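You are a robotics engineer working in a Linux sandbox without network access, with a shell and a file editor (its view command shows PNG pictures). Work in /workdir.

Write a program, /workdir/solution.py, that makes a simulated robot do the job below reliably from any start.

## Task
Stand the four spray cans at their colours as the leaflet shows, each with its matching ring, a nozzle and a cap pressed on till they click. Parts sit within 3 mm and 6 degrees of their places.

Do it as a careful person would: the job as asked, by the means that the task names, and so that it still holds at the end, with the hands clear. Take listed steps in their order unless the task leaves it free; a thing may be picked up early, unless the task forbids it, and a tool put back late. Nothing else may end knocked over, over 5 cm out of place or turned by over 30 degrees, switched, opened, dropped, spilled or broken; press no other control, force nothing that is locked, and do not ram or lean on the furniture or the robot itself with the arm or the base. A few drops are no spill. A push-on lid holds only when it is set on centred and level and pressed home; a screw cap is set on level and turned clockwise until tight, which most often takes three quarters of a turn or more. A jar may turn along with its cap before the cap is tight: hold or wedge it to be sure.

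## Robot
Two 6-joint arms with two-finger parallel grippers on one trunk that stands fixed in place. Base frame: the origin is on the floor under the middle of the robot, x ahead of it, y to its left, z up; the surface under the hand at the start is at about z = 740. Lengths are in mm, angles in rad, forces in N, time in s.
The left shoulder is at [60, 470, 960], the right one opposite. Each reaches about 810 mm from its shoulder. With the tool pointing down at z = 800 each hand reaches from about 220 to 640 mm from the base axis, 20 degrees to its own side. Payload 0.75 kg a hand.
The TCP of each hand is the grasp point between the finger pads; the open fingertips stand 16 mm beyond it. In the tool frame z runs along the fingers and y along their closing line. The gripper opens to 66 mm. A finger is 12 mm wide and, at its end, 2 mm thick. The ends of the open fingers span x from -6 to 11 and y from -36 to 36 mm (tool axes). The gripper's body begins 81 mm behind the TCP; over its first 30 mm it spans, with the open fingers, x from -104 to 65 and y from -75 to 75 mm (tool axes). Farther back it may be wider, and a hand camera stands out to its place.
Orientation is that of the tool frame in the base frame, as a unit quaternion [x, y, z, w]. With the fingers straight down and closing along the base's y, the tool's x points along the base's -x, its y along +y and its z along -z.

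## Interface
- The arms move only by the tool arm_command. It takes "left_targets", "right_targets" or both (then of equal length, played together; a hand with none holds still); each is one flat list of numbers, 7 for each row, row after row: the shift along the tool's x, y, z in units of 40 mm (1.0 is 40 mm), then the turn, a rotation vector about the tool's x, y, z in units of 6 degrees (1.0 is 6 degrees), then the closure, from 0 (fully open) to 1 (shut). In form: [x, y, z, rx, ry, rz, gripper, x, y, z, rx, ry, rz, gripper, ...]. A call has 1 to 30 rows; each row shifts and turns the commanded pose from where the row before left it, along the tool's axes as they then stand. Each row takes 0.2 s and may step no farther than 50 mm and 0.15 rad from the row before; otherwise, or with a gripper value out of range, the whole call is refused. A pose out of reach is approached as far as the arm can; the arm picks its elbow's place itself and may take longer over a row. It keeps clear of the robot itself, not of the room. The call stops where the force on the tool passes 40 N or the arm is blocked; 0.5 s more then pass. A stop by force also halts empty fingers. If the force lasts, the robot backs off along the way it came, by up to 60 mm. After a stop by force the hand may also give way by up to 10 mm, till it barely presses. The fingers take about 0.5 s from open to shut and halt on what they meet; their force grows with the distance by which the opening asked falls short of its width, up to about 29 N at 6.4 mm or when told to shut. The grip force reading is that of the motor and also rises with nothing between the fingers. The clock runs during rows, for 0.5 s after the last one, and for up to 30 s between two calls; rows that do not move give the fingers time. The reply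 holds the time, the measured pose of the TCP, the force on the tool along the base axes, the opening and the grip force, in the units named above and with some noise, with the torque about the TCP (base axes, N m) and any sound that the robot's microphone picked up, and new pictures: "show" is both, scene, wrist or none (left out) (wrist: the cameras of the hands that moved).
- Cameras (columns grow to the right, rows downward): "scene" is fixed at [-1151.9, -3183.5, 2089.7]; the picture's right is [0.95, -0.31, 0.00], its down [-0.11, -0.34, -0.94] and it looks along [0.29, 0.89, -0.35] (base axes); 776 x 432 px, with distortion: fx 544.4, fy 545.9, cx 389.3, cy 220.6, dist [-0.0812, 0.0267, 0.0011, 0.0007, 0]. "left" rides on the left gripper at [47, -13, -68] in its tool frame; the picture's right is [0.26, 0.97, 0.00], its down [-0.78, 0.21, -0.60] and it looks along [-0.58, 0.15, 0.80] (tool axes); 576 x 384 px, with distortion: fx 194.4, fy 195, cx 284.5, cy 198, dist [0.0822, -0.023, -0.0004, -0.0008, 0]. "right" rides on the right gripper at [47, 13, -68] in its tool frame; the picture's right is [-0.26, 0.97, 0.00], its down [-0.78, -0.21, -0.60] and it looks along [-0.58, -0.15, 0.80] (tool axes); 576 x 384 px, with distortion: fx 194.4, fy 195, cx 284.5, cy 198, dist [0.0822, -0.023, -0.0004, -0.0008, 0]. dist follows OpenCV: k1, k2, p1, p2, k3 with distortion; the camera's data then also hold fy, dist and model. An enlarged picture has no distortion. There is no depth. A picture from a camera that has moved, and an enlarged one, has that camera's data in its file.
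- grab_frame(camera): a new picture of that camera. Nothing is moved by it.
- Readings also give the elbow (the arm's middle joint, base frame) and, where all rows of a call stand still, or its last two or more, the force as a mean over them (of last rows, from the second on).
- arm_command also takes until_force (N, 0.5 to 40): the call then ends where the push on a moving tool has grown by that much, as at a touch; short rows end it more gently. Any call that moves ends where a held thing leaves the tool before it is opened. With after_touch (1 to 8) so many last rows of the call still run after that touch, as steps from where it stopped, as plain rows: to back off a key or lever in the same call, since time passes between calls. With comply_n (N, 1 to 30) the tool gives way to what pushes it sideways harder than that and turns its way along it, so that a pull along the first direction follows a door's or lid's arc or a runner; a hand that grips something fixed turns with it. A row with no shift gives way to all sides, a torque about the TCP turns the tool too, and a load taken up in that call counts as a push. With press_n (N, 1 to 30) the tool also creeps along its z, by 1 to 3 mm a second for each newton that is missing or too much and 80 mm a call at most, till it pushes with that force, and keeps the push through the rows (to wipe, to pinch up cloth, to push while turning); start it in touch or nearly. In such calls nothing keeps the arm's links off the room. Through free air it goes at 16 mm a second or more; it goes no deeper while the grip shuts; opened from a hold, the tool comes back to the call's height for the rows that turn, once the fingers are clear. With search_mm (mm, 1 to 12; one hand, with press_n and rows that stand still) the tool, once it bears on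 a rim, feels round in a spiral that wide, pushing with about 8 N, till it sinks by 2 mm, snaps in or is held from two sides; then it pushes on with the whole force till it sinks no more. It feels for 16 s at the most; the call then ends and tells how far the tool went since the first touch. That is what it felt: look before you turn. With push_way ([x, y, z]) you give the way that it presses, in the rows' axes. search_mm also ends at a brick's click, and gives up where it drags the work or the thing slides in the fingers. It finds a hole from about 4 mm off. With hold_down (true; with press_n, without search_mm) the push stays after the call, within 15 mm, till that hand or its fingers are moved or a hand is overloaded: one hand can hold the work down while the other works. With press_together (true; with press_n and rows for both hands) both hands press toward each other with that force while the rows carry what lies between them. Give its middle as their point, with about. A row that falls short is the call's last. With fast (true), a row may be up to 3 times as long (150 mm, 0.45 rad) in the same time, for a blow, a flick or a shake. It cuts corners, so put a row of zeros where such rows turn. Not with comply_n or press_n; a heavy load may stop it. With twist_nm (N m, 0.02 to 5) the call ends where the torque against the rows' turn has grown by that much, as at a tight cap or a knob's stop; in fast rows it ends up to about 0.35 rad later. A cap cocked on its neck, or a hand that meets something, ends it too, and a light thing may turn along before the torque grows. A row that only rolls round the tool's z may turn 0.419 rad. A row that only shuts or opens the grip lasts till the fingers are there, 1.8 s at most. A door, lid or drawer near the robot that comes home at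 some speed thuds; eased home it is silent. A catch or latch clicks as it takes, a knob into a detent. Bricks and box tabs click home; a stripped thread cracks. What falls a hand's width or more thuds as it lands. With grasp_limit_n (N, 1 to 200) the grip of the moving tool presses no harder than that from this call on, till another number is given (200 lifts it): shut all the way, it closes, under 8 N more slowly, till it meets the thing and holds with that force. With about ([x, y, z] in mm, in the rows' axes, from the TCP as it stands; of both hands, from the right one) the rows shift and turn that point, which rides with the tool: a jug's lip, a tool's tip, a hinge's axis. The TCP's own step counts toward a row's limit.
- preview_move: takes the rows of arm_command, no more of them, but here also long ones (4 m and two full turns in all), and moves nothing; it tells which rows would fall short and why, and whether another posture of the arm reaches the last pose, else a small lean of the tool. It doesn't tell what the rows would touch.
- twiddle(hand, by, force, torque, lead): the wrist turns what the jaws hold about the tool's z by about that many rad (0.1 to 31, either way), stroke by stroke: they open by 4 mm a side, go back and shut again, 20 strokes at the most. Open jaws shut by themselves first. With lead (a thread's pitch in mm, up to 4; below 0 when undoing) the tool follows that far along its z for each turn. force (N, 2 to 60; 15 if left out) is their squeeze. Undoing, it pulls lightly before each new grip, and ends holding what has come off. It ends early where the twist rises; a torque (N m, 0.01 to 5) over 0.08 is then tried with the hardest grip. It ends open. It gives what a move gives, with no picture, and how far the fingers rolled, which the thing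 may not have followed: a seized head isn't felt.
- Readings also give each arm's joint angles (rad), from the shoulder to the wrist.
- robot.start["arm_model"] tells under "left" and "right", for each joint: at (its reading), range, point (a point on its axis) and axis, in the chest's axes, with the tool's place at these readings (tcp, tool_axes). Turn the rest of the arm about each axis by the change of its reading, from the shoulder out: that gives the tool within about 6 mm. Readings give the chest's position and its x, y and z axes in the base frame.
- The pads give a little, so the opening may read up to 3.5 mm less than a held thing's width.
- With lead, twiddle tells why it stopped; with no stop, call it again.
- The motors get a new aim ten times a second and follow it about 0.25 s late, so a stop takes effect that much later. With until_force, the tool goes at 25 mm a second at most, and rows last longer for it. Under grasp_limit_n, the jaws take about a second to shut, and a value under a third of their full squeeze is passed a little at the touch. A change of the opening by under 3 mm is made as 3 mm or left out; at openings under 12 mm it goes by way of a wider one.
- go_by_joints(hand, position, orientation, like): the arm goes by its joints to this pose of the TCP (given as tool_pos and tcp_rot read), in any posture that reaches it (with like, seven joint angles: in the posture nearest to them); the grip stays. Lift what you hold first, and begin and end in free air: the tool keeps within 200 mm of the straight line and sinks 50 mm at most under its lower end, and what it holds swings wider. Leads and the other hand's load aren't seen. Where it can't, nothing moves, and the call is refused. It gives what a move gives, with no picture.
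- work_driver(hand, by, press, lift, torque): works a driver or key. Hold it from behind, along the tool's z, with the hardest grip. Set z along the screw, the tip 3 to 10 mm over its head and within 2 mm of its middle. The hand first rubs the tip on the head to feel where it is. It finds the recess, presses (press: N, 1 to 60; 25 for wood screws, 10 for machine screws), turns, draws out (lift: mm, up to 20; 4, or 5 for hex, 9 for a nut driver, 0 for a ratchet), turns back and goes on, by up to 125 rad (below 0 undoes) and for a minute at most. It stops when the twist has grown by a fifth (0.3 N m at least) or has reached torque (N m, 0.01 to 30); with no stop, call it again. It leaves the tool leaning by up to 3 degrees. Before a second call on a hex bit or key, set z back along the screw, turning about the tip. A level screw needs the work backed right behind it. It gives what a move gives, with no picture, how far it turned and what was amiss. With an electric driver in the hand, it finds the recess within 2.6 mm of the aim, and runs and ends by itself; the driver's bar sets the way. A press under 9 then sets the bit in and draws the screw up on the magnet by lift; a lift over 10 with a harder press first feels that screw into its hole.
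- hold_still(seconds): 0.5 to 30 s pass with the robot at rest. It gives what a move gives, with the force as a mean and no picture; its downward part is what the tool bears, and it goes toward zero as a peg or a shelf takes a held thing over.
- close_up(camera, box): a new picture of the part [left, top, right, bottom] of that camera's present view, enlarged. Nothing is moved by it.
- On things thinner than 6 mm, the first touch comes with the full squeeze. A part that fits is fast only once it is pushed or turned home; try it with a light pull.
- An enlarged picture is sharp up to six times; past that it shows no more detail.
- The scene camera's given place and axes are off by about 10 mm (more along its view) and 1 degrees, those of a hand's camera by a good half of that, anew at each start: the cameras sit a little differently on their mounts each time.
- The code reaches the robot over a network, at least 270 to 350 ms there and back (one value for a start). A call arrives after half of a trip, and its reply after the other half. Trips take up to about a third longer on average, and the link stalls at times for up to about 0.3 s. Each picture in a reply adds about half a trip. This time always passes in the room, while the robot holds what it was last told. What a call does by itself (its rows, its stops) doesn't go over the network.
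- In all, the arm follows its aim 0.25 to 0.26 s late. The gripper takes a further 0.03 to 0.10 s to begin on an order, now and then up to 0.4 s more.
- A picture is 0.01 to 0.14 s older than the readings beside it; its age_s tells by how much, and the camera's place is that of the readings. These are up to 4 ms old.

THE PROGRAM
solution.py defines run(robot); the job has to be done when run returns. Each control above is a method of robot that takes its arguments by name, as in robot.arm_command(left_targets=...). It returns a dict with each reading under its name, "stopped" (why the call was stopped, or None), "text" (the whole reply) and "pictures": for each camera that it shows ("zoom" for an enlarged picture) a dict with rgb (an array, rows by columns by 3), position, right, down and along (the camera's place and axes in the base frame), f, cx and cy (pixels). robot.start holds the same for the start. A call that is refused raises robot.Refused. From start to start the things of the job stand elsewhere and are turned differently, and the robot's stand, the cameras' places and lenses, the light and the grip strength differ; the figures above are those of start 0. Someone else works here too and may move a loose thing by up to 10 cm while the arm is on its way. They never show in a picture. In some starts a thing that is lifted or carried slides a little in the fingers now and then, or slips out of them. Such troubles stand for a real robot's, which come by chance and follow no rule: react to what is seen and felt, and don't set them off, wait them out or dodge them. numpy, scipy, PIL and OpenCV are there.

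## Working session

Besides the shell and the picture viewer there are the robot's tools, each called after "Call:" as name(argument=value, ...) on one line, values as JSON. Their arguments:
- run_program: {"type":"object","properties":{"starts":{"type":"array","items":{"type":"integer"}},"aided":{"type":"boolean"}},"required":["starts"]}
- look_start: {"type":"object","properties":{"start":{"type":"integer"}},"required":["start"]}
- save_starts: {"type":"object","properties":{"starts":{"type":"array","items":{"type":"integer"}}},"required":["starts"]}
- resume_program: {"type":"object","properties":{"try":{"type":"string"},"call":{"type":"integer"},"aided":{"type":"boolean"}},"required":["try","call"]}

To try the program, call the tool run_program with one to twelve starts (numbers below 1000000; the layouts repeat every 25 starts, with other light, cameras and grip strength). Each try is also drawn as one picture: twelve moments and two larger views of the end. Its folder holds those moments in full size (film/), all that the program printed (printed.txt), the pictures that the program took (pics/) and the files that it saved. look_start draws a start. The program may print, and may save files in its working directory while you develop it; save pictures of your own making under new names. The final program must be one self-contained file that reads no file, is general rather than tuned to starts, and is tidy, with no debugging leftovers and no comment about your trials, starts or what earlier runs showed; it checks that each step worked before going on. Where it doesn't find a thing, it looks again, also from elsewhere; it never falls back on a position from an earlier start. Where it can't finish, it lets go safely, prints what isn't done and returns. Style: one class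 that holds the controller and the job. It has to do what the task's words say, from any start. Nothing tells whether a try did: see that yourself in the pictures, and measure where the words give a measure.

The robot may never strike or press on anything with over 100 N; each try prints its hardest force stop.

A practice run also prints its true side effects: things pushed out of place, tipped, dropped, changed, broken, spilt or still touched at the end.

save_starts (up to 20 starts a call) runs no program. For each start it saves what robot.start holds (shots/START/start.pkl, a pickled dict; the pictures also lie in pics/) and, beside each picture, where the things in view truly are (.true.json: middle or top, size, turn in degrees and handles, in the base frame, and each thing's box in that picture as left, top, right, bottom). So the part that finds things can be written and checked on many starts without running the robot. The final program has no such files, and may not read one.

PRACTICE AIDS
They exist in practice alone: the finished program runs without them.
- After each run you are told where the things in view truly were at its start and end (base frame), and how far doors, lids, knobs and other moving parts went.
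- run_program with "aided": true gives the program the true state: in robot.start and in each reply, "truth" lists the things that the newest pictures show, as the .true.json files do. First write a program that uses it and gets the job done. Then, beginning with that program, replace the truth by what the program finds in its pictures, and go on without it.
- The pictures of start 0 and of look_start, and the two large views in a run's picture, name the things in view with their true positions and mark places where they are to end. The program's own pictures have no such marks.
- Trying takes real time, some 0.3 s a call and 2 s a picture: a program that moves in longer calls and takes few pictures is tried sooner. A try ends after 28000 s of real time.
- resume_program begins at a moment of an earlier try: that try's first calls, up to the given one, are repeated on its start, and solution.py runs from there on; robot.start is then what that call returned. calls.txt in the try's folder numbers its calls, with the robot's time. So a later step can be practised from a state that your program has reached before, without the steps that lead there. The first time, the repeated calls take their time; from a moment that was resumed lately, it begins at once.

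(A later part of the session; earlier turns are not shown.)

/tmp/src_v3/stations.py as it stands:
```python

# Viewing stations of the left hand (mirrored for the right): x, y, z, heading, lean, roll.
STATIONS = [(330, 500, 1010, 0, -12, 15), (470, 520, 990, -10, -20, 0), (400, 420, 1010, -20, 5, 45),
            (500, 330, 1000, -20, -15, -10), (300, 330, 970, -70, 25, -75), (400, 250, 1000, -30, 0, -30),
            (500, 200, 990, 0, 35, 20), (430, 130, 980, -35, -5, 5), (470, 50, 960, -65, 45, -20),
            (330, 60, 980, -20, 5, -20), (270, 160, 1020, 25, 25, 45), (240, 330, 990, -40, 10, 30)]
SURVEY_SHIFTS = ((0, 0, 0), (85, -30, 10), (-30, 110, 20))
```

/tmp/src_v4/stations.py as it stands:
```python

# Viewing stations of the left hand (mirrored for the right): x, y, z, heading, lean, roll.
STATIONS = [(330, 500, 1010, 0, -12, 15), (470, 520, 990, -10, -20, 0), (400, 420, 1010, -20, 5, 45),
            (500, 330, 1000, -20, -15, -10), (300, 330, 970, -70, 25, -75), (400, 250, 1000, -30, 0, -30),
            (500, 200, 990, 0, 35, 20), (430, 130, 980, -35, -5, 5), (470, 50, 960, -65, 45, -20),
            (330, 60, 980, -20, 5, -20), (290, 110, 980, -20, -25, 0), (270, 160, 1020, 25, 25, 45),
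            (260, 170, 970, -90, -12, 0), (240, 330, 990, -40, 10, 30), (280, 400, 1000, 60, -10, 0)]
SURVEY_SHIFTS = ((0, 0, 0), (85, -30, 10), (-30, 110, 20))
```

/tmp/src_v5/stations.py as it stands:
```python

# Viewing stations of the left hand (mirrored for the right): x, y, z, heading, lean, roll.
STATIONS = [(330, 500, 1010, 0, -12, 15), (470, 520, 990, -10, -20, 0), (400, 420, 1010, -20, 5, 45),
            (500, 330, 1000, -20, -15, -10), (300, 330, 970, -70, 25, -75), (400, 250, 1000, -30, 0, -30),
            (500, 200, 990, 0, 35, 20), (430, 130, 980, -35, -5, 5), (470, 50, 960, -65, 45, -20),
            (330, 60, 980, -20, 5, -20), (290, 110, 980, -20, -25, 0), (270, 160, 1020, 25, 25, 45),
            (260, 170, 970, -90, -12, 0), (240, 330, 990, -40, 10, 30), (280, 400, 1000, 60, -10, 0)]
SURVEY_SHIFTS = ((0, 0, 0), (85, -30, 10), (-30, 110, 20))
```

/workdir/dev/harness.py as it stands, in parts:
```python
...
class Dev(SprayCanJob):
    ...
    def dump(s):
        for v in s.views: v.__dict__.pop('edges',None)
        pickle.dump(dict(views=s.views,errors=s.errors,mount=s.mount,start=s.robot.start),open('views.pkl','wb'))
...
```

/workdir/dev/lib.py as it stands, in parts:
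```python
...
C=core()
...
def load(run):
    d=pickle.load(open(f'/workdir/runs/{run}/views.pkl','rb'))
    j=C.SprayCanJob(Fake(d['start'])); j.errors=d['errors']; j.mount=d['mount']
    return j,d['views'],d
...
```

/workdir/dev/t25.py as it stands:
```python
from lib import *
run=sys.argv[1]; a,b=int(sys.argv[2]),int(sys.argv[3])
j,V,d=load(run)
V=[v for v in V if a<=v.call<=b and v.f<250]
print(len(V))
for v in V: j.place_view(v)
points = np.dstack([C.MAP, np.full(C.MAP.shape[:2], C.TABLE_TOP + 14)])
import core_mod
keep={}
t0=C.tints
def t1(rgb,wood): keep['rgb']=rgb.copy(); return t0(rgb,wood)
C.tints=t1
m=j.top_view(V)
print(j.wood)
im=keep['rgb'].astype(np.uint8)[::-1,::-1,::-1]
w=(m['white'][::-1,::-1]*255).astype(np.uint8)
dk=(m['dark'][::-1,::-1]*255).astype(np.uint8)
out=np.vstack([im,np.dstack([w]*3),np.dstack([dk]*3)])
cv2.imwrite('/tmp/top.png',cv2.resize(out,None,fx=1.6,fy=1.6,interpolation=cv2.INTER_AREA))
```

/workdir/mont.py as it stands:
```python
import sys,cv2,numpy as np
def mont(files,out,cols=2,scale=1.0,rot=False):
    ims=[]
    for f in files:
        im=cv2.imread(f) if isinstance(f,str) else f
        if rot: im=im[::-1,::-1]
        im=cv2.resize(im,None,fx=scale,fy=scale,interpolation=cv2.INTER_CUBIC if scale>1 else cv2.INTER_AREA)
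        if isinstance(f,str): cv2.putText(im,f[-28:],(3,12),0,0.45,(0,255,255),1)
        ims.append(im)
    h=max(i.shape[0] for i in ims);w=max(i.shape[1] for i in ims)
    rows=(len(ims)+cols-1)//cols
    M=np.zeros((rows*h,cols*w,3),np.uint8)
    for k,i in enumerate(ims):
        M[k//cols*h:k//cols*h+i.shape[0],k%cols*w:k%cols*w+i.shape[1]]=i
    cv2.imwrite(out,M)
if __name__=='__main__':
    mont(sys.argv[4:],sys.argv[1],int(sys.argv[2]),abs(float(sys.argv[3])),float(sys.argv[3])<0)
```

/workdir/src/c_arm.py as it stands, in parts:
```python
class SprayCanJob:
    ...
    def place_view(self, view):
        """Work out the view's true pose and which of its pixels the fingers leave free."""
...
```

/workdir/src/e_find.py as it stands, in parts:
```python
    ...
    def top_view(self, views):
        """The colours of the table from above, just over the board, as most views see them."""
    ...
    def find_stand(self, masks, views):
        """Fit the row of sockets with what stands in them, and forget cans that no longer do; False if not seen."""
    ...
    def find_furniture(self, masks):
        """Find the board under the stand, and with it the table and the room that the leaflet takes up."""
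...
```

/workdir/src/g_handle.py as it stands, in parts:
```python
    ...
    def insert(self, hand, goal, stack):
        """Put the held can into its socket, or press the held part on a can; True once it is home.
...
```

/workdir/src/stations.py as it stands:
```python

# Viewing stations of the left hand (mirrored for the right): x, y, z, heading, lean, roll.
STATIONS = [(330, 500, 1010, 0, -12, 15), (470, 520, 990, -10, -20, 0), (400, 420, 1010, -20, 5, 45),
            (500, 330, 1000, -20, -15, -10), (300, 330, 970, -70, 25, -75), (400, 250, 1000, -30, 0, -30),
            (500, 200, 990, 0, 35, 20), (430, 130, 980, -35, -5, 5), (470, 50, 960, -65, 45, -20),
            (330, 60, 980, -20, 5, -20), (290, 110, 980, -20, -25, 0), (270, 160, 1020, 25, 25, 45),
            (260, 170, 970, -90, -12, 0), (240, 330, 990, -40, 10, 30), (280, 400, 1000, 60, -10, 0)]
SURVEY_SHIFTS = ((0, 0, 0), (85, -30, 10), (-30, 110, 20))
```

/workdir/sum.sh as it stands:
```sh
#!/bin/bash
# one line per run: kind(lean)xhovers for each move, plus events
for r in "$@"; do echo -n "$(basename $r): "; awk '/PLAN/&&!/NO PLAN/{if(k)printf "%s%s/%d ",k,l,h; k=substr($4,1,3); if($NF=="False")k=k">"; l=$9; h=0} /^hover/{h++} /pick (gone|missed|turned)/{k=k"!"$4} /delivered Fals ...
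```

Call:
run_program(starts=[27,52,25,26,28,29,30,31], aided=true)

```text
start 27: the program ran to its end; ended at 1690 s after 825 calls; force stops 0; side effects: none; picture: runs/027_start27/film.png
truly, at the start (base frame, mm): can stand middle [523.0, 49.0, 764.0], turned 95.0 degrees; red spray can middle [410.0, 303.0, 813.0], turned -88.0 degrees; yellow spray can middle [499.0, 541.0, 766.0], turned -178.0 degrees; green spray can middle [548.0, 318.0, 813.0], turned 40.0 degrees; blue spray can middle [388.0, 534.0, 766.0], turned 178.0 degrees; red colour ring middle [386.0, 15.0, 754.0], turned -88.0 degrees; white nozzle middle [304.0, 143.0, 755.0], turned -88.0 degrees; black safety cap middle [429.0, -187.0, 763.0], turned -88.0 degrees; yellow colour ring middle [359.0, 225.0, 754.0], turned 131.0 degrees; white nozzle middle [306.0, 83.0, 755.0], turned -88.0 degrees; black safety cap middle [439.0, -342.0, 760.0], turned -127.0 degrees; green colour ring middle [382.0, -127.0, 754.0], turned 14.0 degrees; white nozzle middle [308.0, 23.0, 755.0], turned -88.0 degrees; black safety cap middle [523.0, -206.0, 763.0], turned -16.0 degrees; blue colour ring middle [383.0, 98.0, 754.0], turned -88.0 degrees; white nozzle middle [338.0, -36.0, 755.0], turned 154.0 degrees
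truly, at the end (base frame, mm): can stand middle [523.0, 49.0, 764.0], turned 95.0 degrees; red spray can middle [522.0, -72.0, 823.0], turned -154.0 degrees; yellow spray can middle [517.0, 8.0, 823.0], turned 4.0 degrees; green spray can middle [509.0, 88.0, 823.0], turned 14.0 degrees; blue spray can middle [504.0, 167.0, 823.0], turned -42.0 degrees; white nozzle middle [504.0, 167.0, 890.0], turned 95.0 degrees; black safety cap middle [517.0, 8.0, 890.0], turned -10.0 degrees; black safety cap middle [504.0, 167.0, 890.0], turned 8.0 degrees; green colour ring middle [509.0, 88.0, 870.0], turned 19.0 degrees; black safety cap middle [522.0, -72.0, 890.0], turned -22.0 degrees; blue colour ring middle [504.0, 167.0, 870.0], turned -76.0 degrees; black safety cap middle [509.0, 88.0, 890.0], turned 33.0 degrees
All four cans are complete.
stacks {'red': 4, 'yellow': 4, 'green': 4, 'blue': 4} cpu 206

start 52: the program ran to its end; ended at 1474 s after 733 calls; force stops 0; side effects: none; picture: runs/027_start52/film.png
truly, at the start (base frame, mm): can stand middle [523.0, 49.0, 764.0], turned 95.0 degrees; red spray can middle [410.0, 303.0, 813.0], turned -88.0 degrees; yellow spray can middle [499.0, 541.0, 766.0], turned -178.0 degrees; green spray can middle [548.0, 318.0, 813.0], turned 40.0 degrees; blue spray can middle [388.0, 534.0, 766.0], turned 178.0 degrees; red colour ring middle [386.0, 15.0, 754.0], turned -88.0 degrees; white nozzle middle [304.0, 143.0, 755.0], turned -88.0 degrees; black safety cap middle [429.0, -187.0, 763.0], turned -88.0 degrees; yellow colour ring middle [359.0, 225.0, 754.0], turned 131.0 degrees; white nozzle middle [306.0, 83.0, 755.0], turned -88.0 degrees; black safety cap middle [439.0, -342.0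, 760.0], turned -127.0 degrees; green colour ring middle [382.0, -127.0, 754.0], turned 14.0 degrees; white nozzle middle [308.0, 23.0, 755.0], turned -88.0 degrees; black safety cap middle [523.0, -206.0, 763.0], turned -16.0 degrees; blue colour ring middle [383.0, 98.0, 754.0], turned -88.0 degrees; white nozzle middle [338.0, -36.0, 755.0], turned 154.0 degrees
truly, at the end (base frame, mm): can stand middle [523.0, 49.0, 764.0], turned 95.0 degrees; red spray can middle [522.0, -71.0, 823.0], turned -153.0 degrees; yellow spray can middle [516.0, 8.0, 823.0], turned 6.0 degrees; green spray can middle [510.0, 89.0, 823.0], turned 15.0 degrees; blue spray can middle [504.0, 168.0, 823.0], turned -42.0 degrees; red colour ring middle [522.0, -71.0, 870.0], turned -102.0 degrees; white nozzle middle [504.0, 168.0, 891.0], turned 95.0 degrees; black safety cap middle [516.0, 8.0, 890.0], turned -174.0 degrees; yellow colour ring middle [516.0, 8.0, 870.0], turned -147.0 degrees; white nozzle middle [510.0, 89.0, 890.0], turned 94.0 degrees; black safety cap middle [504.0, 168.0, 890.0], turned 16.0 degrees; green colour ring middle [510.0, 89.0, 870.0], turned 19.0 degrees; white nozzle middle [522.0, -71.0, 890.0], turned 94.0 degrees; black safety cap middle [522.0, -71.0, 890.0], turned -23.0 degrees; blue colour ring middle [504.0, 168.0, 870.0], turned -75.0 degrees; white nozzle middle [516.0, 8.0, 891.0], turned 96.0 degrees
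All four cans are complete.
stacks {'red': 4, 'yellow': 4, 'green': 4, 'blue': 4} cpu 281

start 25: the program ran to its end; ended at 1536 s after 774 calls; force stops 0; side effects: none; picture: runs/027_start25/film.png
truly, at the start (base frame, mm): can stand middle [550.0, -52.0, 764.0], turned -89.0 degrees; red spray can middle [425.0, 151.0, 813.0], turned 81.0 degrees; yellow spray can middle [531.0, 386.0, 805.0], turned 2.0 degrees; green spray can middle [559.0, 176.0, 813.0], turned 90.0 degrees; blue spray can middle [445.0, 259.0, 813.0], turned -10.0 degrees; red colour ring middle [445.0, -95.0, 754.0], turned -89.0 degrees; white nozzle middle [393.0, 15.0, 755.0], turned -21.0 degrees; black safety cap middle [503.0, -277.0, 763.0], turned 88.0 degrees; yellow colour ring middle [443.0, 71.0, 754.0], turned -89.0 degrees; white nozzle middle [367.0, -25.0, 755.0], turned -89.0 degrees; black safety cap middle [503.0, -465.0, 755.0], turned 21.0 degrees; green colour ring middle [434.0, -181.0, 754.0], turned 12.0 degrees; white nozzle middle [368.0, -85.0, 755.0], turned -89.0 degrees; black safety cap middle [636.0, -305.0, 763.0], turned -48.0 degrees; blue colour ring middle [461.0, -10.0, 754.0], turned 95.0 degrees; white nozzle middle [369.0, -145.0, 755.0], turned -89.0 degrees
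truly, at the end (base frame, mm): can stand middle [549.0, -53.0, 764.0], turned -89.0 degrees; red spray can middle [558.0, 67.0, 823.0], turned 41.0 degrees; yellow spray can middle [558.0, -13.0, 823.0], turned -9.0 degrees; green spray can middle [559.0, -93.0, 823.0], turned 78.0 degrees; blue spray can middle [560.0, -172.0, 823.0], turned -38.0 degrees; black safety cap middle [560.0, -172.0, 890.0], turned 132.0 degrees; green colour ring middle [559.0, -93.0, 870.0], turned -30.0 degrees; blue colour ring middle [560.0, -172.0, 870.0], turned 76.0 degrees; white nozzle middle [560.0, -172.0, 890.0], turned -89.0 degrees; black safety cap middle [559.0, -93.0, 890.0], turned 39.0 degrees
All four cans are complete.
stacks {'red': 4, 'yellow': 4, 'green': 4, 'blue': 4} cpu 185

start 26: the program ran to its end; ended at 1760 s after 915 calls; force stops 0; side effects: none; picture: runs/027_start26/film.png
truly, at the start (base frame, mm): can stand middle [490.0, 50.0, 764.0], turned -90.0 degrees; red spray can middle [462.0, 301.0, 813.0], turned 25.0 degrees; yellow spray can middle [535.0, 403.0, 813.0], turned -58.0 degrees; green spray can middle [552.0, 315.0, 813.0], turned -179.0 degrees; blue spray can middle [378.0, 363.0, 813.0], turned -72.0 degrees; red colour ring middle [385.0, 9.0, 754.0], turned -90.0 degrees; white nozzle middle [308.0, 140.0, 755.0], turned -90.0 degrees; black safety cap middle [400.0, -223.0, 763.0], turned 42.0 degrees; yellow colour ring middle [341.0, 250.0, 754.0], turned -39.0 degrees; white nozzle middle [326.0, 105.0, 755.0], turned -50.0 degrees; black safety cap middle [419.0, -308.0, 763.0], turned -5.0 degrees; green colour ring middle [370.0, -73.0, 754.0], turned -134.0 degrees; white nozzle middle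 [308.0, 20.0, 755.0], turned -90.0 degrees; black safety cap middle [503.0, -214.0, 763.0], turned 100.0 degrees; blue colour ring middle [385.0, 92.0, 754.0], turned -90.0 degrees; white nozzle middle [308.0, -40.0, 755.0], turned -90.0 degrees
truly, at the end (base frame, mm): can stand middle [490.0, 49.0, 764.0], turned -90.0 degrees; red spray can middle [500.0, 169.0, 823.0], turned -6.0 degrees; yellow spray can middle [500.0, 89.0, 823.0], turned -90.0 degrees; green spray can middle [501.0, 10.0, 823.0], turned 90.0 degrees; blue spray can middle [500.0, -71.0, 823.0], turned -133.0 degrees; red colour ring middle [500.0, 169.0, 870.0], turned -71.0 degrees; white nozzle middle [500.0, 169.0, 891.0], turned -89.0 degrees; yellow colour ring middle [500.0, 89.0, 870.0], turned 8.0 degrees; black safety cap middle [500.0, 169.0, 890.0], turned 72.0 degrees; black safety cap middle [501.0, 10.0, 890.0], turned 62.0 degrees; blue colour ring middle [500.0, -71.0, 870.0], turned -112.0 degrees; black safety cap middle [500.0, 89.0, 890.0], turned 143.0 degrees
All four cans are complete.
stacks {'red': 4, 'yellow': 4, 'green': 4, 'blue': 4} cpu 197

start 28: the program ran to its end; ended at 1955 s after 1056 calls; force stops 0; side effects: cans nozzle0 on the floor; cans green on the floor; cans blue on the floor; picture: runs/027_start28/film.png
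truly, at the start (base frame, mm): can stand middle [587.0, -47.0, 764.0], turned -89.0 degrees; red spray can middle [445.0, 204.0, 813.0], turned -112.0 degrees; yellow spray can middle [584.0, 432.0, 766.0], turned -176.0 degrees; green spray can middle [659.0, 194.0, 813.0], turned 167.0 degrees; red colour ring middle [482.0, -90.0, 754.0], turned -89.0 degrees; white nozzle middle [413.0, 39.0, 755.0], turned 78.0 degrees; black safety cap middle [493.0, -296.0, 763.0], turned 56.0 degrees; yellow colour ring middle [451.0, 115.0, 754.0], turned -111.0 degrees; white nozzle middle [429.0, -43.0, 755.0], turned -94.0 degrees; black safety cap middle [528.0, -429.0, 763.0], turned -25.0 degrees; green colour ring middle [496.0, -208.0, 754.0], turned -94.0 degrees; white nozzle middle [405.0, -79.0, 755.0], turned -89.0 degrees; black safety cap middle [679.0, -308.0, 763.0], turned -140.0 degrees; blue colour ring middle [481.0, -7.0, 754.0], turned -89.0 degrees; white nozzle middle [406.0, -139.0, 755.0], turned -89.0 degrees; black safety cap middle [647.0, -377.0, 763.0], turned 160.0 degrees
truly, at the end (base frame, mm): can stand middle [587.0, -48.0, 764.0], turned -89.0 degrees; red spray can middle [595.0, 73.0, 823.0], turned 168.0 degrees; yellow spray can middle [597.0, -7.0, 823.0], turned 3.0 degrees; green spray can middle [281.0, 28.0, 52.0], turned -155.0 degrees; blue spray can middle [286.0, 177.0, 26.0], turned 95.0 degrees; red colour ring middle [595.0, 73.0, 870.0], turned -82.0 degrees; yellow colour ring middle [597.0, -7.0, 870.0], turned -123.0 degrees; black safety cap middle [595.0, 73.0, 890.0], turned 95.0 degrees; green colour ring middle [496.0, -208.0, 754.0], turned -94.0 degrees; white nozzle middle [595.0, 73.0, 890.0],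 turned -90.0 degrees; black safety cap middle [679.0, -309.0, 763.0], turned -140.0 degrees; blue colour ring middle [481.0, -7.0, 754.0], turned -89.0 degrees; white nozzle middle [406.0, -139.0, 755.0], turned -89.0 degrees; black safety cap middle [647.0, -377.0, 763.0], turned 160.0 degrees
Not done: can at green, ring at green, nozzle at green, cap at green, can at blue, ring at blue, nozzle at blue, cap at blue
stacks {'red': 4, 'yellow': 4, 'green': 0, 'blue': 0} cpu 1756

start 29: the program ran to its end; ended at 2534 s after 1357 calls; force stops 0; side effects: none; picture: runs/027_start29/film.png
truly, at the start (base frame, mm): can stand middle [443.0, 100.0, 764.0], turned -91.0 degrees; red spray can middle [376.0, 345.0, 813.0], turned -91.0 degrees; yellow spray can middle [412.0, 441.0, 813.0], turned -114.0 degrees; green spray can middle [510.0, 330.0, 813.0], turned 170.0 degrees; blue spray can middle [299.0, 388.0, 813.0], turned -110.0 degrees; red colour ring middle [338.0, 60.0, 754.0], turned -91.0 degrees; black safety cap middle [297.0, -180.0, 763.0], turned -36.0 degrees; yellow colour ring middle [309.0, 243.0, 754.0], turned -85.0 degrees; black safety cap middle [370.0, -224.0, 763.0], turned -91.0 degrees; green colour ring middle [332.0, -41.0, 754.0], turned -74.0 degrees; black safety cap middle [433.0, -128.0, 763.0], turned -127.0 degrees; blue colour ring middle [324.0, 140.0, 754.0], turned -55.0 degrees; white nozzle middle [260.0, 12.0, 755.0], turned -91.0 degrees; black safety cap middle [469.0, -309.0, 759.0], turned -22.0 degrees; custom can board middle [373.0, 100.0, 744.0], turned -91.0 degrees; custom can leaflet middle [656.0, 85.0, 873.0], turned -91.0 degrees
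truly, at the end (base frame, mm): can stand middle [444.0, 99.0, 764.0], turned -91.0 degrees; red spray can middle [456.0, 220.0, 823.0], turned -122.0 degrees; yellow spray can middle [455.0, 139.0, 823.0], turned -166.0 degrees; green spray can middle [454.0, 60.0, 823.0], turned 139.0 degrees; blue spray can middle [453.0, -20.0, 823.0], turned -80.0 degrees; red colour ring middle [456.0, 220.0, 870.0], turned -61.0 degrees; white nozzle middle [456.0, 220.0, 890.0], turned -92.0 degrees; black safety cap middle [454.0, 60.0, 890.0], turned -98.0 degrees; yellow colour ring middle [455.0, 139.0, 870.0], turned -85.0 degrees; green colour ring middle [454.0, 60.0, 870.0], turned -55.0 degrees; black safety cap middle [453.0, -20.0, 890.0], turned -88.0 degrees; blue colour ring middle [453.0, -20.0, 870.0], turned 5.0 degrees; black safety cap middle [456.0, 220.0, 890.0], turned 106.0 degrees
All four cans are complete.
stacks {'red': 4, 'yellow': 4, 'green': 4, 'blue': 4} cpu 361

start 30: the program ran to its end; ended at 1534 s after 767 calls; force stops 0; side effects: none; picture: runs/027_start30/film.png
truly, at the start (base frame, mm): can stand middle [541.0, -49.0, 764.0], turned -92.0 degrees; red spray can middle [512.0, 182.0, 813.0], turned 154.0 degrees; yellow spray can middle [561.0, 325.0, 813.0], turned 55.0 degrees; green spray can middle [593.0, 157.0, 813.0], turned 96.0 degrees; blue spray can middle [433.0, 238.0, 813.0], turned 164.0 degrees; red colour ring middle [434.0, -86.0, 754.0], turned -92.0 degrees; white nozzle middle [362.0, 47.0, 755.0], turned -92.0 degrees; black safety cap middle [395.0, -240.0, 763.0], turned -102.0 degrees; yellow colour ring middle [425.0, 126.0, 754.0], turned 75.0 degrees; white nozzle middle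 [376.0, -8.0, 755.0], turned 46.0 degrees; black safety cap middle [481.0, -401.0, 763.0], turned -106.0 degrees; green colour ring middle [432.0, -169.0, 754.0], turned -92.0 degrees; white nozzle middle [358.0, -73.0, 755.0], turned -92.0 degrees; black safety cap middle [575.0, -264.0, 763.0], turned -32.0 degrees; blue colour ring middle [437.0, -3.0, 754.0], turned -92.0 degrees; white nozzle middle [356.0, -133.0, 755.0], turned -92.0 degrees
truly, at the end (base frame, mm): can stand middle [541.0, -49.0, 764.0], turned -92.0 degrees; red spray can middle [555.0, 70.0, 823.0], turned 72.0 degrees; yellow spray can middle [553.0, -9.0, 823.0], turned 93.0 degrees; green spray can middle [550.0, -89.0, 823.0], turned 165.0 degrees; blue spray can middle [547.0, -170.0, 823.0], turned -167.0 degrees; red colour ring middle [555.0, 70.0, 870.0], turned -73.0 degrees; black safety cap middle [555.0, 70.0, 890.0], turned -73.0 degrees; black safety cap middle [547.0, -170.0, 890.0], turned -130.0 degrees; green colour ring middle [550.0, -89.0, 870.0], turned -132.0 degrees; black safety cap middle [553.0, -9.0, 890.0], turned -84.0 degrees; blue colour ring middle [547.0, -170.0, 870.0], turned -113.0 degrees; white nozzle middle [547.0, -170.0, 890.0], turned -92.0 degrees; black safety cap middle [550.0, -89.0, 890.0], turned 130.0 degrees
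All four cans are complete.
stacks {'red': 4, 'yellow': 4, 'green': 4, 'blue': 4} cpu 281

start 31: the program did not end by itself; ended at 1552 s after 834 calls; force stops 0; side effects: none; picture: runs/027_start31/film.png
truly, at the start (base frame, mm): can stand middle [440.0, 50.0, 764.0], turned -90.0 degrees; red spray can middle [304.0, 248.0, 813.0], turned 104.0 degrees; yellow spray can middle [449.0, 540.0, 766.0], turned -1.0 degrees; green spray can middle [453.0, 262.0, 813.0], turned -172.0 degrees; blue spray can middle [349.0, 428.0, 813.0], turned -150.0 degrees; red colour ring middle [335.0, 9.0, 754.0], turned -90.0 degrees; black safety cap middle [293.0, -225.0, 763.0], turned 23.0 degrees; yellow colour ring middle [335.0, 175.0, 754.0], turned -90.0 degrees; black safety cap middle [405.0, -271.0, 763.0], turned -136.0 degrees; green colour ring middle [324.0, -67.0, 754.0], turned -36.0 degrees; black safety cap middle [433.0, -169.0, 763.0], turned 110.0 degrees; blue colour ring middle [335.0, 92.0, 754.0], turned -90.0 degrees; black safety cap middle [440.0, -356.0, 759.0], turned -21.0 degrees; custom can board middle [370.0, 50.0, 744.0], turned -90.0 degrees; custom can leaflet middle [664.0, 70.0, 873.0], turned -89.0 degrees
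truly, at the end (base frame, mm): can stand middle [440.0, 49.0, 764.0], turned -90.0 degrees; red spray can middle [450.0, 169.0, 823.0], turned 94.0 degrees; yellow spray can middle [451.0, 89.0, 823.0], turned -115.0 degrees; green spray can middle [450.0, 9.0, 823.0], turned 137.0 degrees; blue spray can middle [450.0, -70.0, 823.0], turned -152.0 degrees; red colour ring middle [450.0, 169.0, 870.0], turned -70.0 degrees; white nozzle middle [260.0, 135.0, 755.0], turned -94.0 degrees; yellow colour ring middle [451.0, 89.0, 870.0], turned -119.0 degrees; white nozzle middle [451.0, 89.0, 890.0], turned -91.0 degrees; black safety cap middle [405.0, -271.0, 763.0], turned -136.0 degrees; black safety cap middle [440.0, -357.0, 759.0], turned -20.0 degrees
```

```bash
cd /workdir; ./sum.sh runs/027_*; ls runs/027_start31 | grep -v fit_; cat runs/027_start31/printed.txt | tail -20; tail -5 runs/027_start31/calls.txt | cut -c1-200; tail -30 runs/027_start31/log.txt | cut -c1-170
```

```text
027_start25: can62/1 can32/1 can>25/0 can38/1 can>5/0 can38/1 rin!turned44/0 rin!gone50/0 rin44/1 rin38/1 rin32/1 rin25/1 noz44/1 noz38/1 noz32/1 noz25/1 cap44/1 cap>25/0 cap38/1 cap32/1 cap25/1
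027_start26: can25/1 can>32/0 can25/1 can25/1 can!FAIL15/0 can15/1 rin32/1 rin32/1 rin25/1 rin15/1 noz!FAIL32/2 noz32/1 noz25/1 noz25/1 noz15/1 cap44/1 cap25/1 cap50/1 cap>5/0 cap15/1
027_start27: can50/1 can>32/0 can25/1 can25/1 can50/1 rin38/1 rin25/1 rin38/1 rin5/1 noz44/1 noz25/1 noz25/1 noz!thud5/1 cap!gone44/0 cap44/2 cap25/1 cap>5/0 cap25/1 cap>5/0 cap15/1
027_start28: can62/1 can44/2 can>!thud38/0 MISSING MISSING MISSING NOPLAN-can-green can!gone38/0 can>!thud5/0 MISSING MISSING MISSING NOPLAN-can-blue MISSING NOPLAN-can-green NOPLAN-can-blue can!gone32/0 rin44/1 rin44/1 noz44/1 noz>!thud5/0 noz!turned44/0 noz44/1 cap50/1 cap>5/0 NOPLAN-can-green NOPLAN-can-blue MISSING MISSING NOPLAN-can-green NOPLAN-can-blue cap44/1
027_start29: can32/1 can15/1 can5/1 can5/1 rin!FAIL32/1 rin25/1 rin!FAIL15/1 rin15/1 rin5/1 rin5/1 noz!turned25/0 noz>5/0 noz!gone25/0 noz>5/0 noz25/1 noz!turned15/0 noz>5/0 noz15/1 noz!turned5/0 noz!turned5/0 noz5/1 noz!turned5/0 noz!FAIL15/0 noz!turned5/0 noz!FAIL15/0 noz!turned5/0 noz!FAIL15/0 noz!turned5/0 noz!FAIL15/0 noz!turned5/0 noz!turned5/0 noz5/1 cap25/1 cap44/1 cap>5/0 cap5/1 cap>5/0 cap5/1
027_start30: can44/3 can38/1 can>32/0 can62/3 can>5/0 can62/3 rin44/1 rin38/1 rin32/1 rin25/1 noz>15/0 noz44/1 noz32/1 noz32/1 noz15/1 cap44/1 cap>5/0 cap32/1 cap32/1 cap25/1
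027_start31: can25/1 can>38/0 can15/1 can50/1 can5/2 rin25/1 rin25/1 rin15/1 rin5/1 noz>5/0 noz32/1 noz>15/0 noz15/1 noz!turned15/0 noz15/1 noz!FAIL5/0 noz!FAIL5/0 noz!FAIL5/0
027_start52: can50/1 can>32/0 can25/1 can25/1 can50/1 rin38/1 rin25/1 rin38/1 rin5/1 noz44/1 noz25/1 noz25/1 noz5/1 cap44/1 cap25/1 cap>5/0 cap25/1 cap>5/0 cap15/1
calls.txt
film
film.png
log.txt
pics
printed.txt
solution.py
830 1546.2 s grab_frame
831 1548.2 s go_by_joints
832 1548.5 s grab_frame
833 1551.0 s go_by_joints
834 1551.4 s grab_frame
  lower 669 t1289.9 l [ 0.65 -0.17 14.37] [ 0.04  0.02 -0.1 ] F [0.9, -3.4, -0.9] w 13.9 27.8
  lower 670 t1291.8 l [ 0.11 -0.58 11.79] [-0.3  -0.19 -0.04] F [-1.9, 2.3, 9.1] w 13.9 28.5
  lower 671 t1293.6 l [ 0.34 -0.82 11.62] [-0.39  0.05 -0.  ] F [-4.6, 7.0, 7.7] w 13.9 27.9
  lower 672 t1295.5 l [ 0.42 -1.08 11.59] [-0.4  -0.07  0.11] F [-2.3, 2.9, 12.1] w 13.9 28.3
[738 t1380] stand [0.46, 0.46, 0.03] 
[738 t1380] found? nozzle None 0.63 [258.15 132.49 747.27] [0. 0. 1.] 
[738 t1380] outlet 0.03 163 34 
[738 t1380] found? cap None 0.71 [ 431.83 -172.89  746.46] [0. 0. 1.] 
[738 t1380] found? cap None 0.82 [ 403.2  -274.48  746.64] [0. 0. 1.] 
[738 t1380] found? cap None 0.61 [ 437.78 -356.86  742.46] [-0.02 -0.22  0.98] 
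[738 t1380] found? cap None 0.86 [ 291.68 -227.95  746.77] [0. 0. 1.] 
   ODD black safety cap [440.0, -357.0, 759.0] tilt 15 found 13
[738 t1380] missing [] 
[738 t1380] PLAN nozzle red 11.0 left 9 5 0 0 [258.15 132.49 747.27] [450.82 163.85 881.16] [0. 0. 1.] True 
[742 t1416] locate nozzle 0.86 [-0.32 -1.7   0.49] [0. 0. 1.] v146
[742 t1416] outlet 0.0 0 0 
[745 t1422] at part [-0.71  0.32 -1.12] 
[746 t1424] gripped 13.9 
[747 t1427] pick held 
[753 t1437] held nozzle 0.79 0.74 [ 1.36  1.73 -0.77] [-0.   -0.01  1.  ] v147
[756 t1441] shown 0.48 [-1.39  3.5  -2.29] v148
[756 t1441] outlet 0.29 14 42 
[761 t1454] delivered False 
   truth white nozzle [326.0, 173.0, 775.0] tilt 1 yaw -91.0
   truth white nozzle [451.0, 89.0, 890.0] tilt 0 yaw -91.0
  lower 764 t1459.2 l [-0.29  0.26 27.35] [ 0.08  0.13 -0.  ] F [0.3, -1.9, -0.8] w 13.9 27.9
  lower 765 t1461.0 l [-1.13  0.32 18.36] [0.15 0.05 0.1 ] F [0.0, 0.0, -1.8] w 13.9 28.1
  lower 766 t1462.9 l [-0.51 -1.33 12.03] [ 0.06 -0.1   0.05] F [-1.7, 3.2, 0.5] w 13.9 28.2
  lower 767 t1464.7 l [ 0.2  -2.58 11.97] [-0.4  -0.17  0.2 ] F [-2.5, 3.2, 10.8] w 13.7 28.4
  lower 768 t1466.6 l [ 0.44 -2.52 11.8 ] [-0.54 -0.17 -0.14] F [-3.9, 1.3, 9.6] w 13.7 28.2
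```

```bash
cd /workdir; grep -n -E "PLAN|NOT HOLD|delivered|STOPPED|thud|missing|pick|ODD|! " runs/027_start28/log.txt | cut -c1-170 | head -70
```

```text
31:   ODD yellow spray can [584.0, 432.0, 766.0] tilt 90 found 90
32:   ODD black safety cap [679.0, -308.0, 763.0] tilt 0 found 180
33:[64 t80] missing [] 
36:[64 t80] PLAN can yellow 8.16 left 80 62 0 0 [593.27 364.5  767.83] [602.23  -9.05 757.23] [0. 0. 1.] True 
41:[77 t140] pick held 
52:[99 t187] delivered True 
57:[100 t187] PLAN can red 3.08 left 80 44 40 0 [451.64 203.24 747.15] [601.63  70.94 757.23] [0. 0. 1.] True 
62:[113 t215] pick held 
81:[145 t279] delivered True 
86:[146 t279] PLAN can green 8.25 left 80 38 340 0 [665.9  192.91 747.79] [340.     0.   747.23] [0. 0. 1.] False 
90:[155 t299] pick held 
96:   ! 173 arm_command ['heard: thud, thud']
97:[173 t334] delivered True 
100:[173 t334] PLAN can green 2.59 right 80 38 40 0 [340.     0.   747.23] [602.83 -89.05 757.23] [0. 0. 1.] True 
103:[183 t354] pick gone 
129:   ODD green spray can [264.0, 29.0, 59.0] tilt 54 found None
130:   ODD black safety cap [679.0, -309.0, 763.0] tilt 0 found 180
131:   ODD green spray can [265.0, 29.0, 59.0] tilt 54 found None
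132:   ODD green spray can [265.0, 29.0, 58.0] tilt 54 found None
133:[248 t437] missing [('can', 'green', 1)] 
138:   ODD green spray can [265.0, 29.0, 58.0] tilt 55 found None
139:   ODD black safety cap [679.0, -309.0, 763.0] tilt 0 found 180
140:   ODD green spray can [266.0, 29.0, 58.0] tilt 55 found None
141:[312 t547] missing [('can', 'green', 1)] 
145:   ODD green spray can [266.0, 29.0, 58.0] tilt 55 found None
146:   ODD black safety cap [679.0, -309.0, 763.0] tilt 0 found 180
147:   ODD green spray can [267.0, 29.0, 58.0] tilt 55 found None
148:   ODD green spray can [267.0, 29.0, 57.0] tilt 56 found None
149:[376 t657] missing [('can', 'green', 1)] 
150:[376 t657] NO PLAN can green [] 
151:[376 t657] PLAN can blue 3.94 left 80 5 340 0 [486.82 323.55 747.49] [300.    40.   747.23] [0. 0. 1.] False 
155:[385 t704] pick held 
158:   ! 398 arm_command ['heard: thud, thud, thud']
159:[398 t729] delivered True 
162:[398 t729] PLAN can blue 0.92 right 80 32 120 0 [300.    40.   747.23] [ 604.05 -169.78  757.27] [0. 0. 1.] True 
165:[408 t747] pick gone 
192:   ODD green spray can [270.0, 27.0, 56.0] tilt 58 found None
193:   ODD blue spray can [286.0, 177.0, 26.0] tilt 90 found None
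194:   ODD black safety cap [679.0, -309.0, 763.0] tilt 0 found 180
195:   ODD green spray can [271.0, 27.0, 56.0] tilt 58 found None
196:[473 t829] missing [('can', 'green', 1), ('can', 'blue', 1)] 
204:   ODD green spray can [271.0, 27.0, 56.0] tilt 58 found None
205:   ODD black safety cap [679.0, -309.0, 763.0] tilt 0 found 180
206:   ODD green spray can [272.0, 27.0, 56.0] tilt 58 found None
207:   ODD blue spray can [286.0, 177.0, 26.0] tilt 90 found None
208:   ODD green spray can [272.0, 27.0, 55.0] tilt 59 found None
209:[537 t940] missing [('can', 'green', 1), ('can', 'blue', 1)] 
216:   ODD green spray can [272.0, 27.0, 55.0] tilt 59 found None
217:   ODD blue spray can [286.0, 177.0, 26.0] tilt 90 found None
218:   ODD black safety cap [679.0, -309.0, 763.0] tilt 0 found 180
219:   ODD green spray can [273.0, 27.0, 55.0] tilt 59 found None
220:   ODD green spray can [274.0, 27.0, 55.0] tilt 59 found None
221:[601 t1049] missing [('can', 'green', 1), ('can', 'blue', 1)] 
222:[601 t1049] NO PLAN can blue [] 
250:   ODD green spray can [274.0, 27.0, 55.0] tilt 60 found None
251:   ODD blue spray can [286.0, 177.0, 26.0] tilt 90 found None
252:   ODD black safety cap [679.0, -309.0, 763.0] tilt 0 found 180
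253:   ODD black safety cap [647.0, -377.0, 763.0] tilt 0 found 180
254:   ODD green spray can [275.0, 27.0, 55.0] tilt 60 found None
255:   ODD green spray can [275.0, 27.0, 54.0] tilt 60 found None
256:[665 t1159] missing [('can', 'green', 1), ('can', 'blue', 1)] 
257:[665 t1159] NO PLAN can green [] 
258:[665 t1159] NO PLAN can blue [] 
259:[665 t1159] PLAN ring yellow 14.02 right 7.7 44 50 0 [457.55 113.86 747.71] [602.59  -9.09 863.61] [0. 0. 1.] True 
263:[674 t1208] pick held 
276:   ! 695 arm_command ['heard: snap']
278:[698 t1253] delivered True 
281:[698 t1253] PLAN ring red 10.71 left 7.7 44 310 0 [488.2  -91.06 747.53] [601.87  71.3  863.37] [0. 0. 1.] True 
285:[710 t1281] pick held 
297:   ! 729 arm_command ['heard: snap']
```

```bash
cd /workdir; sed -n '86,104p;151,166p' runs/027_start28/log.txt | cut -c1-190; sed -n '155,175p' runs/027_start28/calls.txt; grep -n -B14 -A6 "thud" runs/027_start28/log.txt | tail -24 | cut -c1-190
```

```text
[146 t279] PLAN can green 8.25 left 80 38 340 0 [665.9  192.91 747.79] [340.     0.   747.23] [0. 0. 1.] False 
[151 t289] locate can 0.75 [-0.37  0.71  0.69] [0. 0. 1.] v41
[153 t295] at part [0.22 0.45 1.72] 
[154 t297] gripped 50.8 
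[155 t299] pick held 
[165 t318] held can 0.53 0.48 [-0.22  0.33  0.63] [0.   0.01 1.  ] v42
  lower 167 t322.5 l [ 0.13 -0.59  0.6 ] [ 0.09 -0.19 -0.15] F [0.4, -1.2, -3.0] w 50.8 30.8
  lower 168 t324.4 l [ 0.27 -0.38 -0.22] [-0.04 -0.13 -0.08] F [-0.3, 2.1, -0.5] w 50.8 31.3
  lower 169 t326.2 l [ 0.2  -0.37 -0.26] [-0.19 -0.29 -0.11] F [-0.9, 1.2, 0.2] w 50.8 31.1
  lower 170 t328.0 l [ 0.63 -0.68  0.07] [-0.37 -0.25  0.07] F [0.6, 1.5, -0.1] w 50.8 31.1
   ! 173 arm_command ['heard: thud, thud']
[173 t334] delivered True 
   truth green spray can [264.0, 29.0, 59.0] tilt 53 yaw -159.0
   truth green colour ring [496.0, -208.0, 754.0] tilt 0 yaw -94.0
[173 t334] PLAN can green 2.59 right 80 38 40 0 [340.     0.   747.23] [602.83 -89.05 757.23] [0. 0. 1.] True 
[178 t345] locate socket 0.93 [-0.58 -0.01  0.5 ] [0. 0. 1.] v43
[183 t354] locate can 0.09 [-9.83  5.31  0.76] [0. 0. 1.] v44
[183 t354] pick gone 
[248 t437] stand [0.46, 0.45, 0.01] 
[376 t657] PLAN can blue 3.94 left 80 5 340 0 [486.82 323.55 747.49] [300.    40.   747.23] [0. 0. 1.] False 
[381 t694] locate can 0.72 [-0.08  0.4   0.34] [0. 0. 1.] v135
[383 t699] at part [-0.04 -0.48 -1.09] 
[384 t701] gripped 51.1 
[385 t704] pick held 
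[393 t718] held can 0.64 0.59 [-0.04  1.12  0.23] [-0.    0.01  1.  ] v136
  lower 395 t722.3 l [ 1.28 -1.33 -1.64] [ 0.   -0.04 -0.09] F [-1.7, 1.9, -2.4] w 51.1 31.1
   ! 398 arm_command ['heard: thud, thud, thud']
[398 t729] delivered True 
   truth blue spray can [286.0, 177.0, 26.0] tilt 90 yaw 95.0
   truth blue colour ring [482.0, -7.0, 754.0] tilt 0 yaw -89.0
[398 t729] PLAN can blue 0.92 right 80 32 120 0 [300.    40.   747.23] [ 604.05 -169.78  757.27] [0. 0. 1.] True 
[403 t738] locate socket 0.86 [-1.    0.85  0.14] [0. 0. 1.] v137
[408 t747] locate can 0.07 [ 4.8  -6.61 -3.49] [0. 0. 1.] v138
[408 t747] pick gone 
[473 t829] stand [0.46, 0.45, 0.01] 
155 299.1 s arm_command
156 301.2 s arm_command
157 303.7 s arm_command
158 306.1 s arm_command
159 307.2 s arm_command
160 309.6 s arm_command
161 312.1 s arm_command
162 313.7 s arm_command
163 315.8 s arm_command
164 317.6 s arm_command
165 317.9 s grab_frame
166 320.6 s arm_command
167 322.5 s arm_command
168 324.4 s arm_command
169 326.2 s arm_command
170 328.0 s arm_command
171 329.3 s arm_command
172 331.1 s arm_command
173 334.4 s arm_command
174 336.7 s arm_command
175 339.1 s go_by_joints
163-[403 t738] locate socket 0.86 [-1.    0.85  0.14] [0. 0. 1.] v137
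164-[408 t747] locate can 0.07 [ 4.8  -6.61 -3.49] [0. 0. 1.] v138
--
318-  press 8 766 t1392.5 r [-0.3  -0.22 -0.1 ] [ 0.35 -0.17  0.03] F [-1.1, -2.0, 5.1] w 13.7 31.2
319-  press 12 767 t1393.9 r [-1.04 -0.55  0.27] [0.11 0.14 0.09] F [-0.7, -0.7, 6.6] w 13.7 30.9
320-  press 16 768 t1395.4 r [-0.56 -0.52  0.19] [ 0.1   0.08 -0.19] F [-4.9, -4.2, 9.5] w 13.7 30.8
321-   ! 769 arm_command ['heard: snap']
322-  press 20 769 t1396.9 r [-0.42 -0.12 -3.23] [-0.14  0.39 -0.12] F [-3.6, -3.5, 10.6] w 13.7 31.1
323-[772 t1402] delivered True 
324-[772 t1402] PLAN nozzle red 18.42 left 9 5 310 0 [418.73  37.08 747.74] [300.    40.   747.23] [0. 0. 1.] False 
325-[778 t1417] locate nozzle 0.86 [0.03 0.97 0.54] [0. 0. 1.] v268
326-[778 t1417] outlet 0.0 0 0 
327-[782 t1425] at part [-0.02  1.04 -0.82] 
328-[783 t1427] gripped 13.7 
329-[784 t1430] pick held 
330-[789 t1439] held nozzle 0.54 0.71 [ 3.8   1.09 -2.49] [0.16 0.04 0.99] v269
331-  lower 791 t1443.8 l [ 0.45  0.08 -0.63] [-0.14 -0.09  0.08] F [-1.2, 1.3, -0.4] w 13.7 31.3
332:   ! 793 arm_command ['heard: thud, thud, thud, thud']
333-[794 t1449] delivered True 
334-   truth white nozzle [470.0, 212.0, 7.0] tilt 0 yaw 29.0
335-[794 t1449] PLAN nozzle red 10.23 left 9 44 150 0 [300.    40.   747.23] [601.5   72.57 884.14] [0. 0. 1.] True 
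336-[799 t1461] locate nozzle 0.49 [ -3.69 -14.12   7.85] [-0.42  0.91  0.  ] v270
337-[799 t1461] outlet 0.01 306 31 
338-[799 t1461] pick turned 
```

```bash
cd /workdir; R=runs/027_start28; ls $R | grep -E "fit_0[34]"; ls $R/film | head -20; cat $R/printed.txt | head
```

```text
fit_030_locate.jpg
fit_031_locate.jpg
fit_032_held.jpg
fit_033_held.jpg
fit_034_locate.jpg
fit_035_locate.jpg
fit_036_locate.jpg
fit_037_held.jpg
fit_038_held.jpg
fit_039_held.jpg
fit_040_locate.jpg
fit_041_locate.jpg
fit_042_held.jpg
fit_043_locate.jpg
fit_044_locate.jpg
00_0s.png
01_46s.png
02_80s.png
03_175s.png
04_279s.png
05_431s.png
06_644s.png
07_907s.png
08_1139s.png
09_1407s.png
10_1643s.png
11_1955s.png
Not done: can at green, ring at green, nozzle at green, cap at green, can at blue, ring at blue, nozzle at blue, cap at blue
stacks {'red': 4, 'yellow': 4, 'green': 0, 'blue': 0} cpu 1756
```

```bash
cd /workdir/dev; python3 t25.py 027_start28 0 64; cd ..; R=runs/027_start28; python3 - <<'E'
import cv2,sys
sys.path.insert(0,'/workdir')
from mont import mont
top=cv2.imread('/tmp/top.png')[:480]
mont([top,cv2.resize(cv2.imread('/workdir/runs/027_start28/fit_042_held.jpg'),(720,480))],'/tmp/m.png',1)
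E
```

```text
30
[226. 191. 136.]
```

View /tmp/m.png

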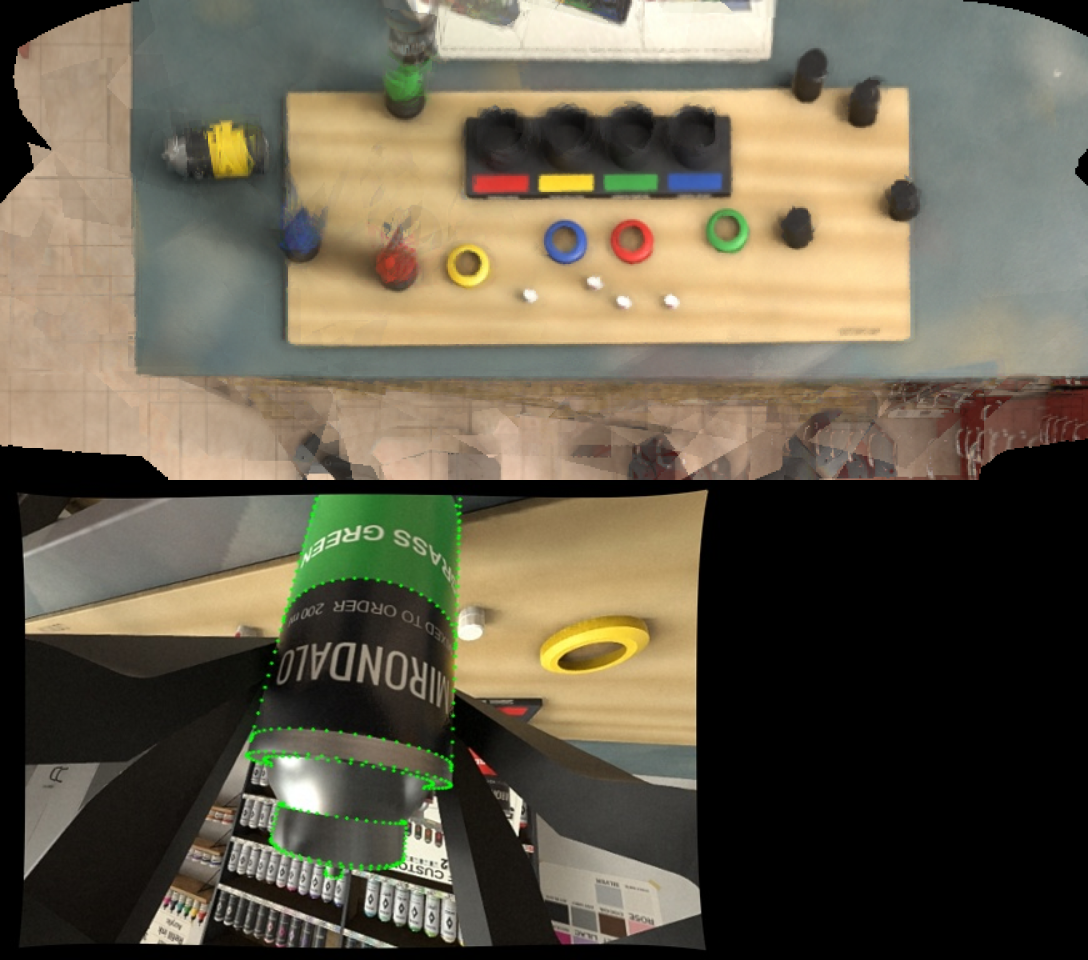

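```bash
cd /workdir/dev; cat > t55.py <<'E'
from lib import *
import pickle
out={}
ims=[]
for run in sorted(glob.glob('/workdir/runs/0[12]*_*')):
    name=run.split('/')[-1]
    if int(name[:3])<17 or not os.path.exists(run+'/views.pkl'): continue
    j,V,d=load(name)
    views=V[:30]
    try:
        for v in views: j.place_view(v)
    except Exception as e: continue
    keep={}
    t0=C.tints
    def t1(rgb,wood): keep['rgb']=rgb.copy(); return t0(rgb,wood)
    C.tints=t1
    masks=j.top_view(views); C.tints=t0
    j.find_stand(masks,views); j.find_furniture(masks)
    T={t['name']:t for v in views for t in v.truth}
    b=j.slabs['board']; tb=T.get('custom can board'); ts=T['can stand']; tl=T.get('custom can leaflet')
    out[name]=dict(rgb=keep['rgb'].astype(np.uint8),masks={k:m.astype(np.float16) for k,m in masks.items()},wood=j.wood,T=T,sockets=np.array([s.base for s in j.sockets.values()]),to_tags=j.to_tags)
    print(name,b.centre[:2].round(),(2*b.half[:2]).round(),'|',tb and (tb['centre'],tb['size'],tb['yaw']),ts['centre'],ts['yaw'],tl and (tl['centre'],tl['yaw']),flush=True)
pickle.dump(out,open('/tmp/tops.pkl','wb'))
E
python3 t55.py
```

```text
Traceback (most recent call last):
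  File "/workdir/dev/t55.py", line 17, in <module>
    masks=j.top_view(views); C.tints=t0
  File "/tmp/core_mod_9063.py", line 670, in top_view
    rgb = (np.take_along_axis(layers, np.maximum(count - 1, 0)[None] // 2, 0)
           ~~~~~~~~~~~~~~~~~~^^^^^^^^^^^^^^^^^^^^^^^^^^^^^^^^^^^^^^^^^^^^^^^^
IndexError: index 0 is out of bounds for axis 0 with size 0
```

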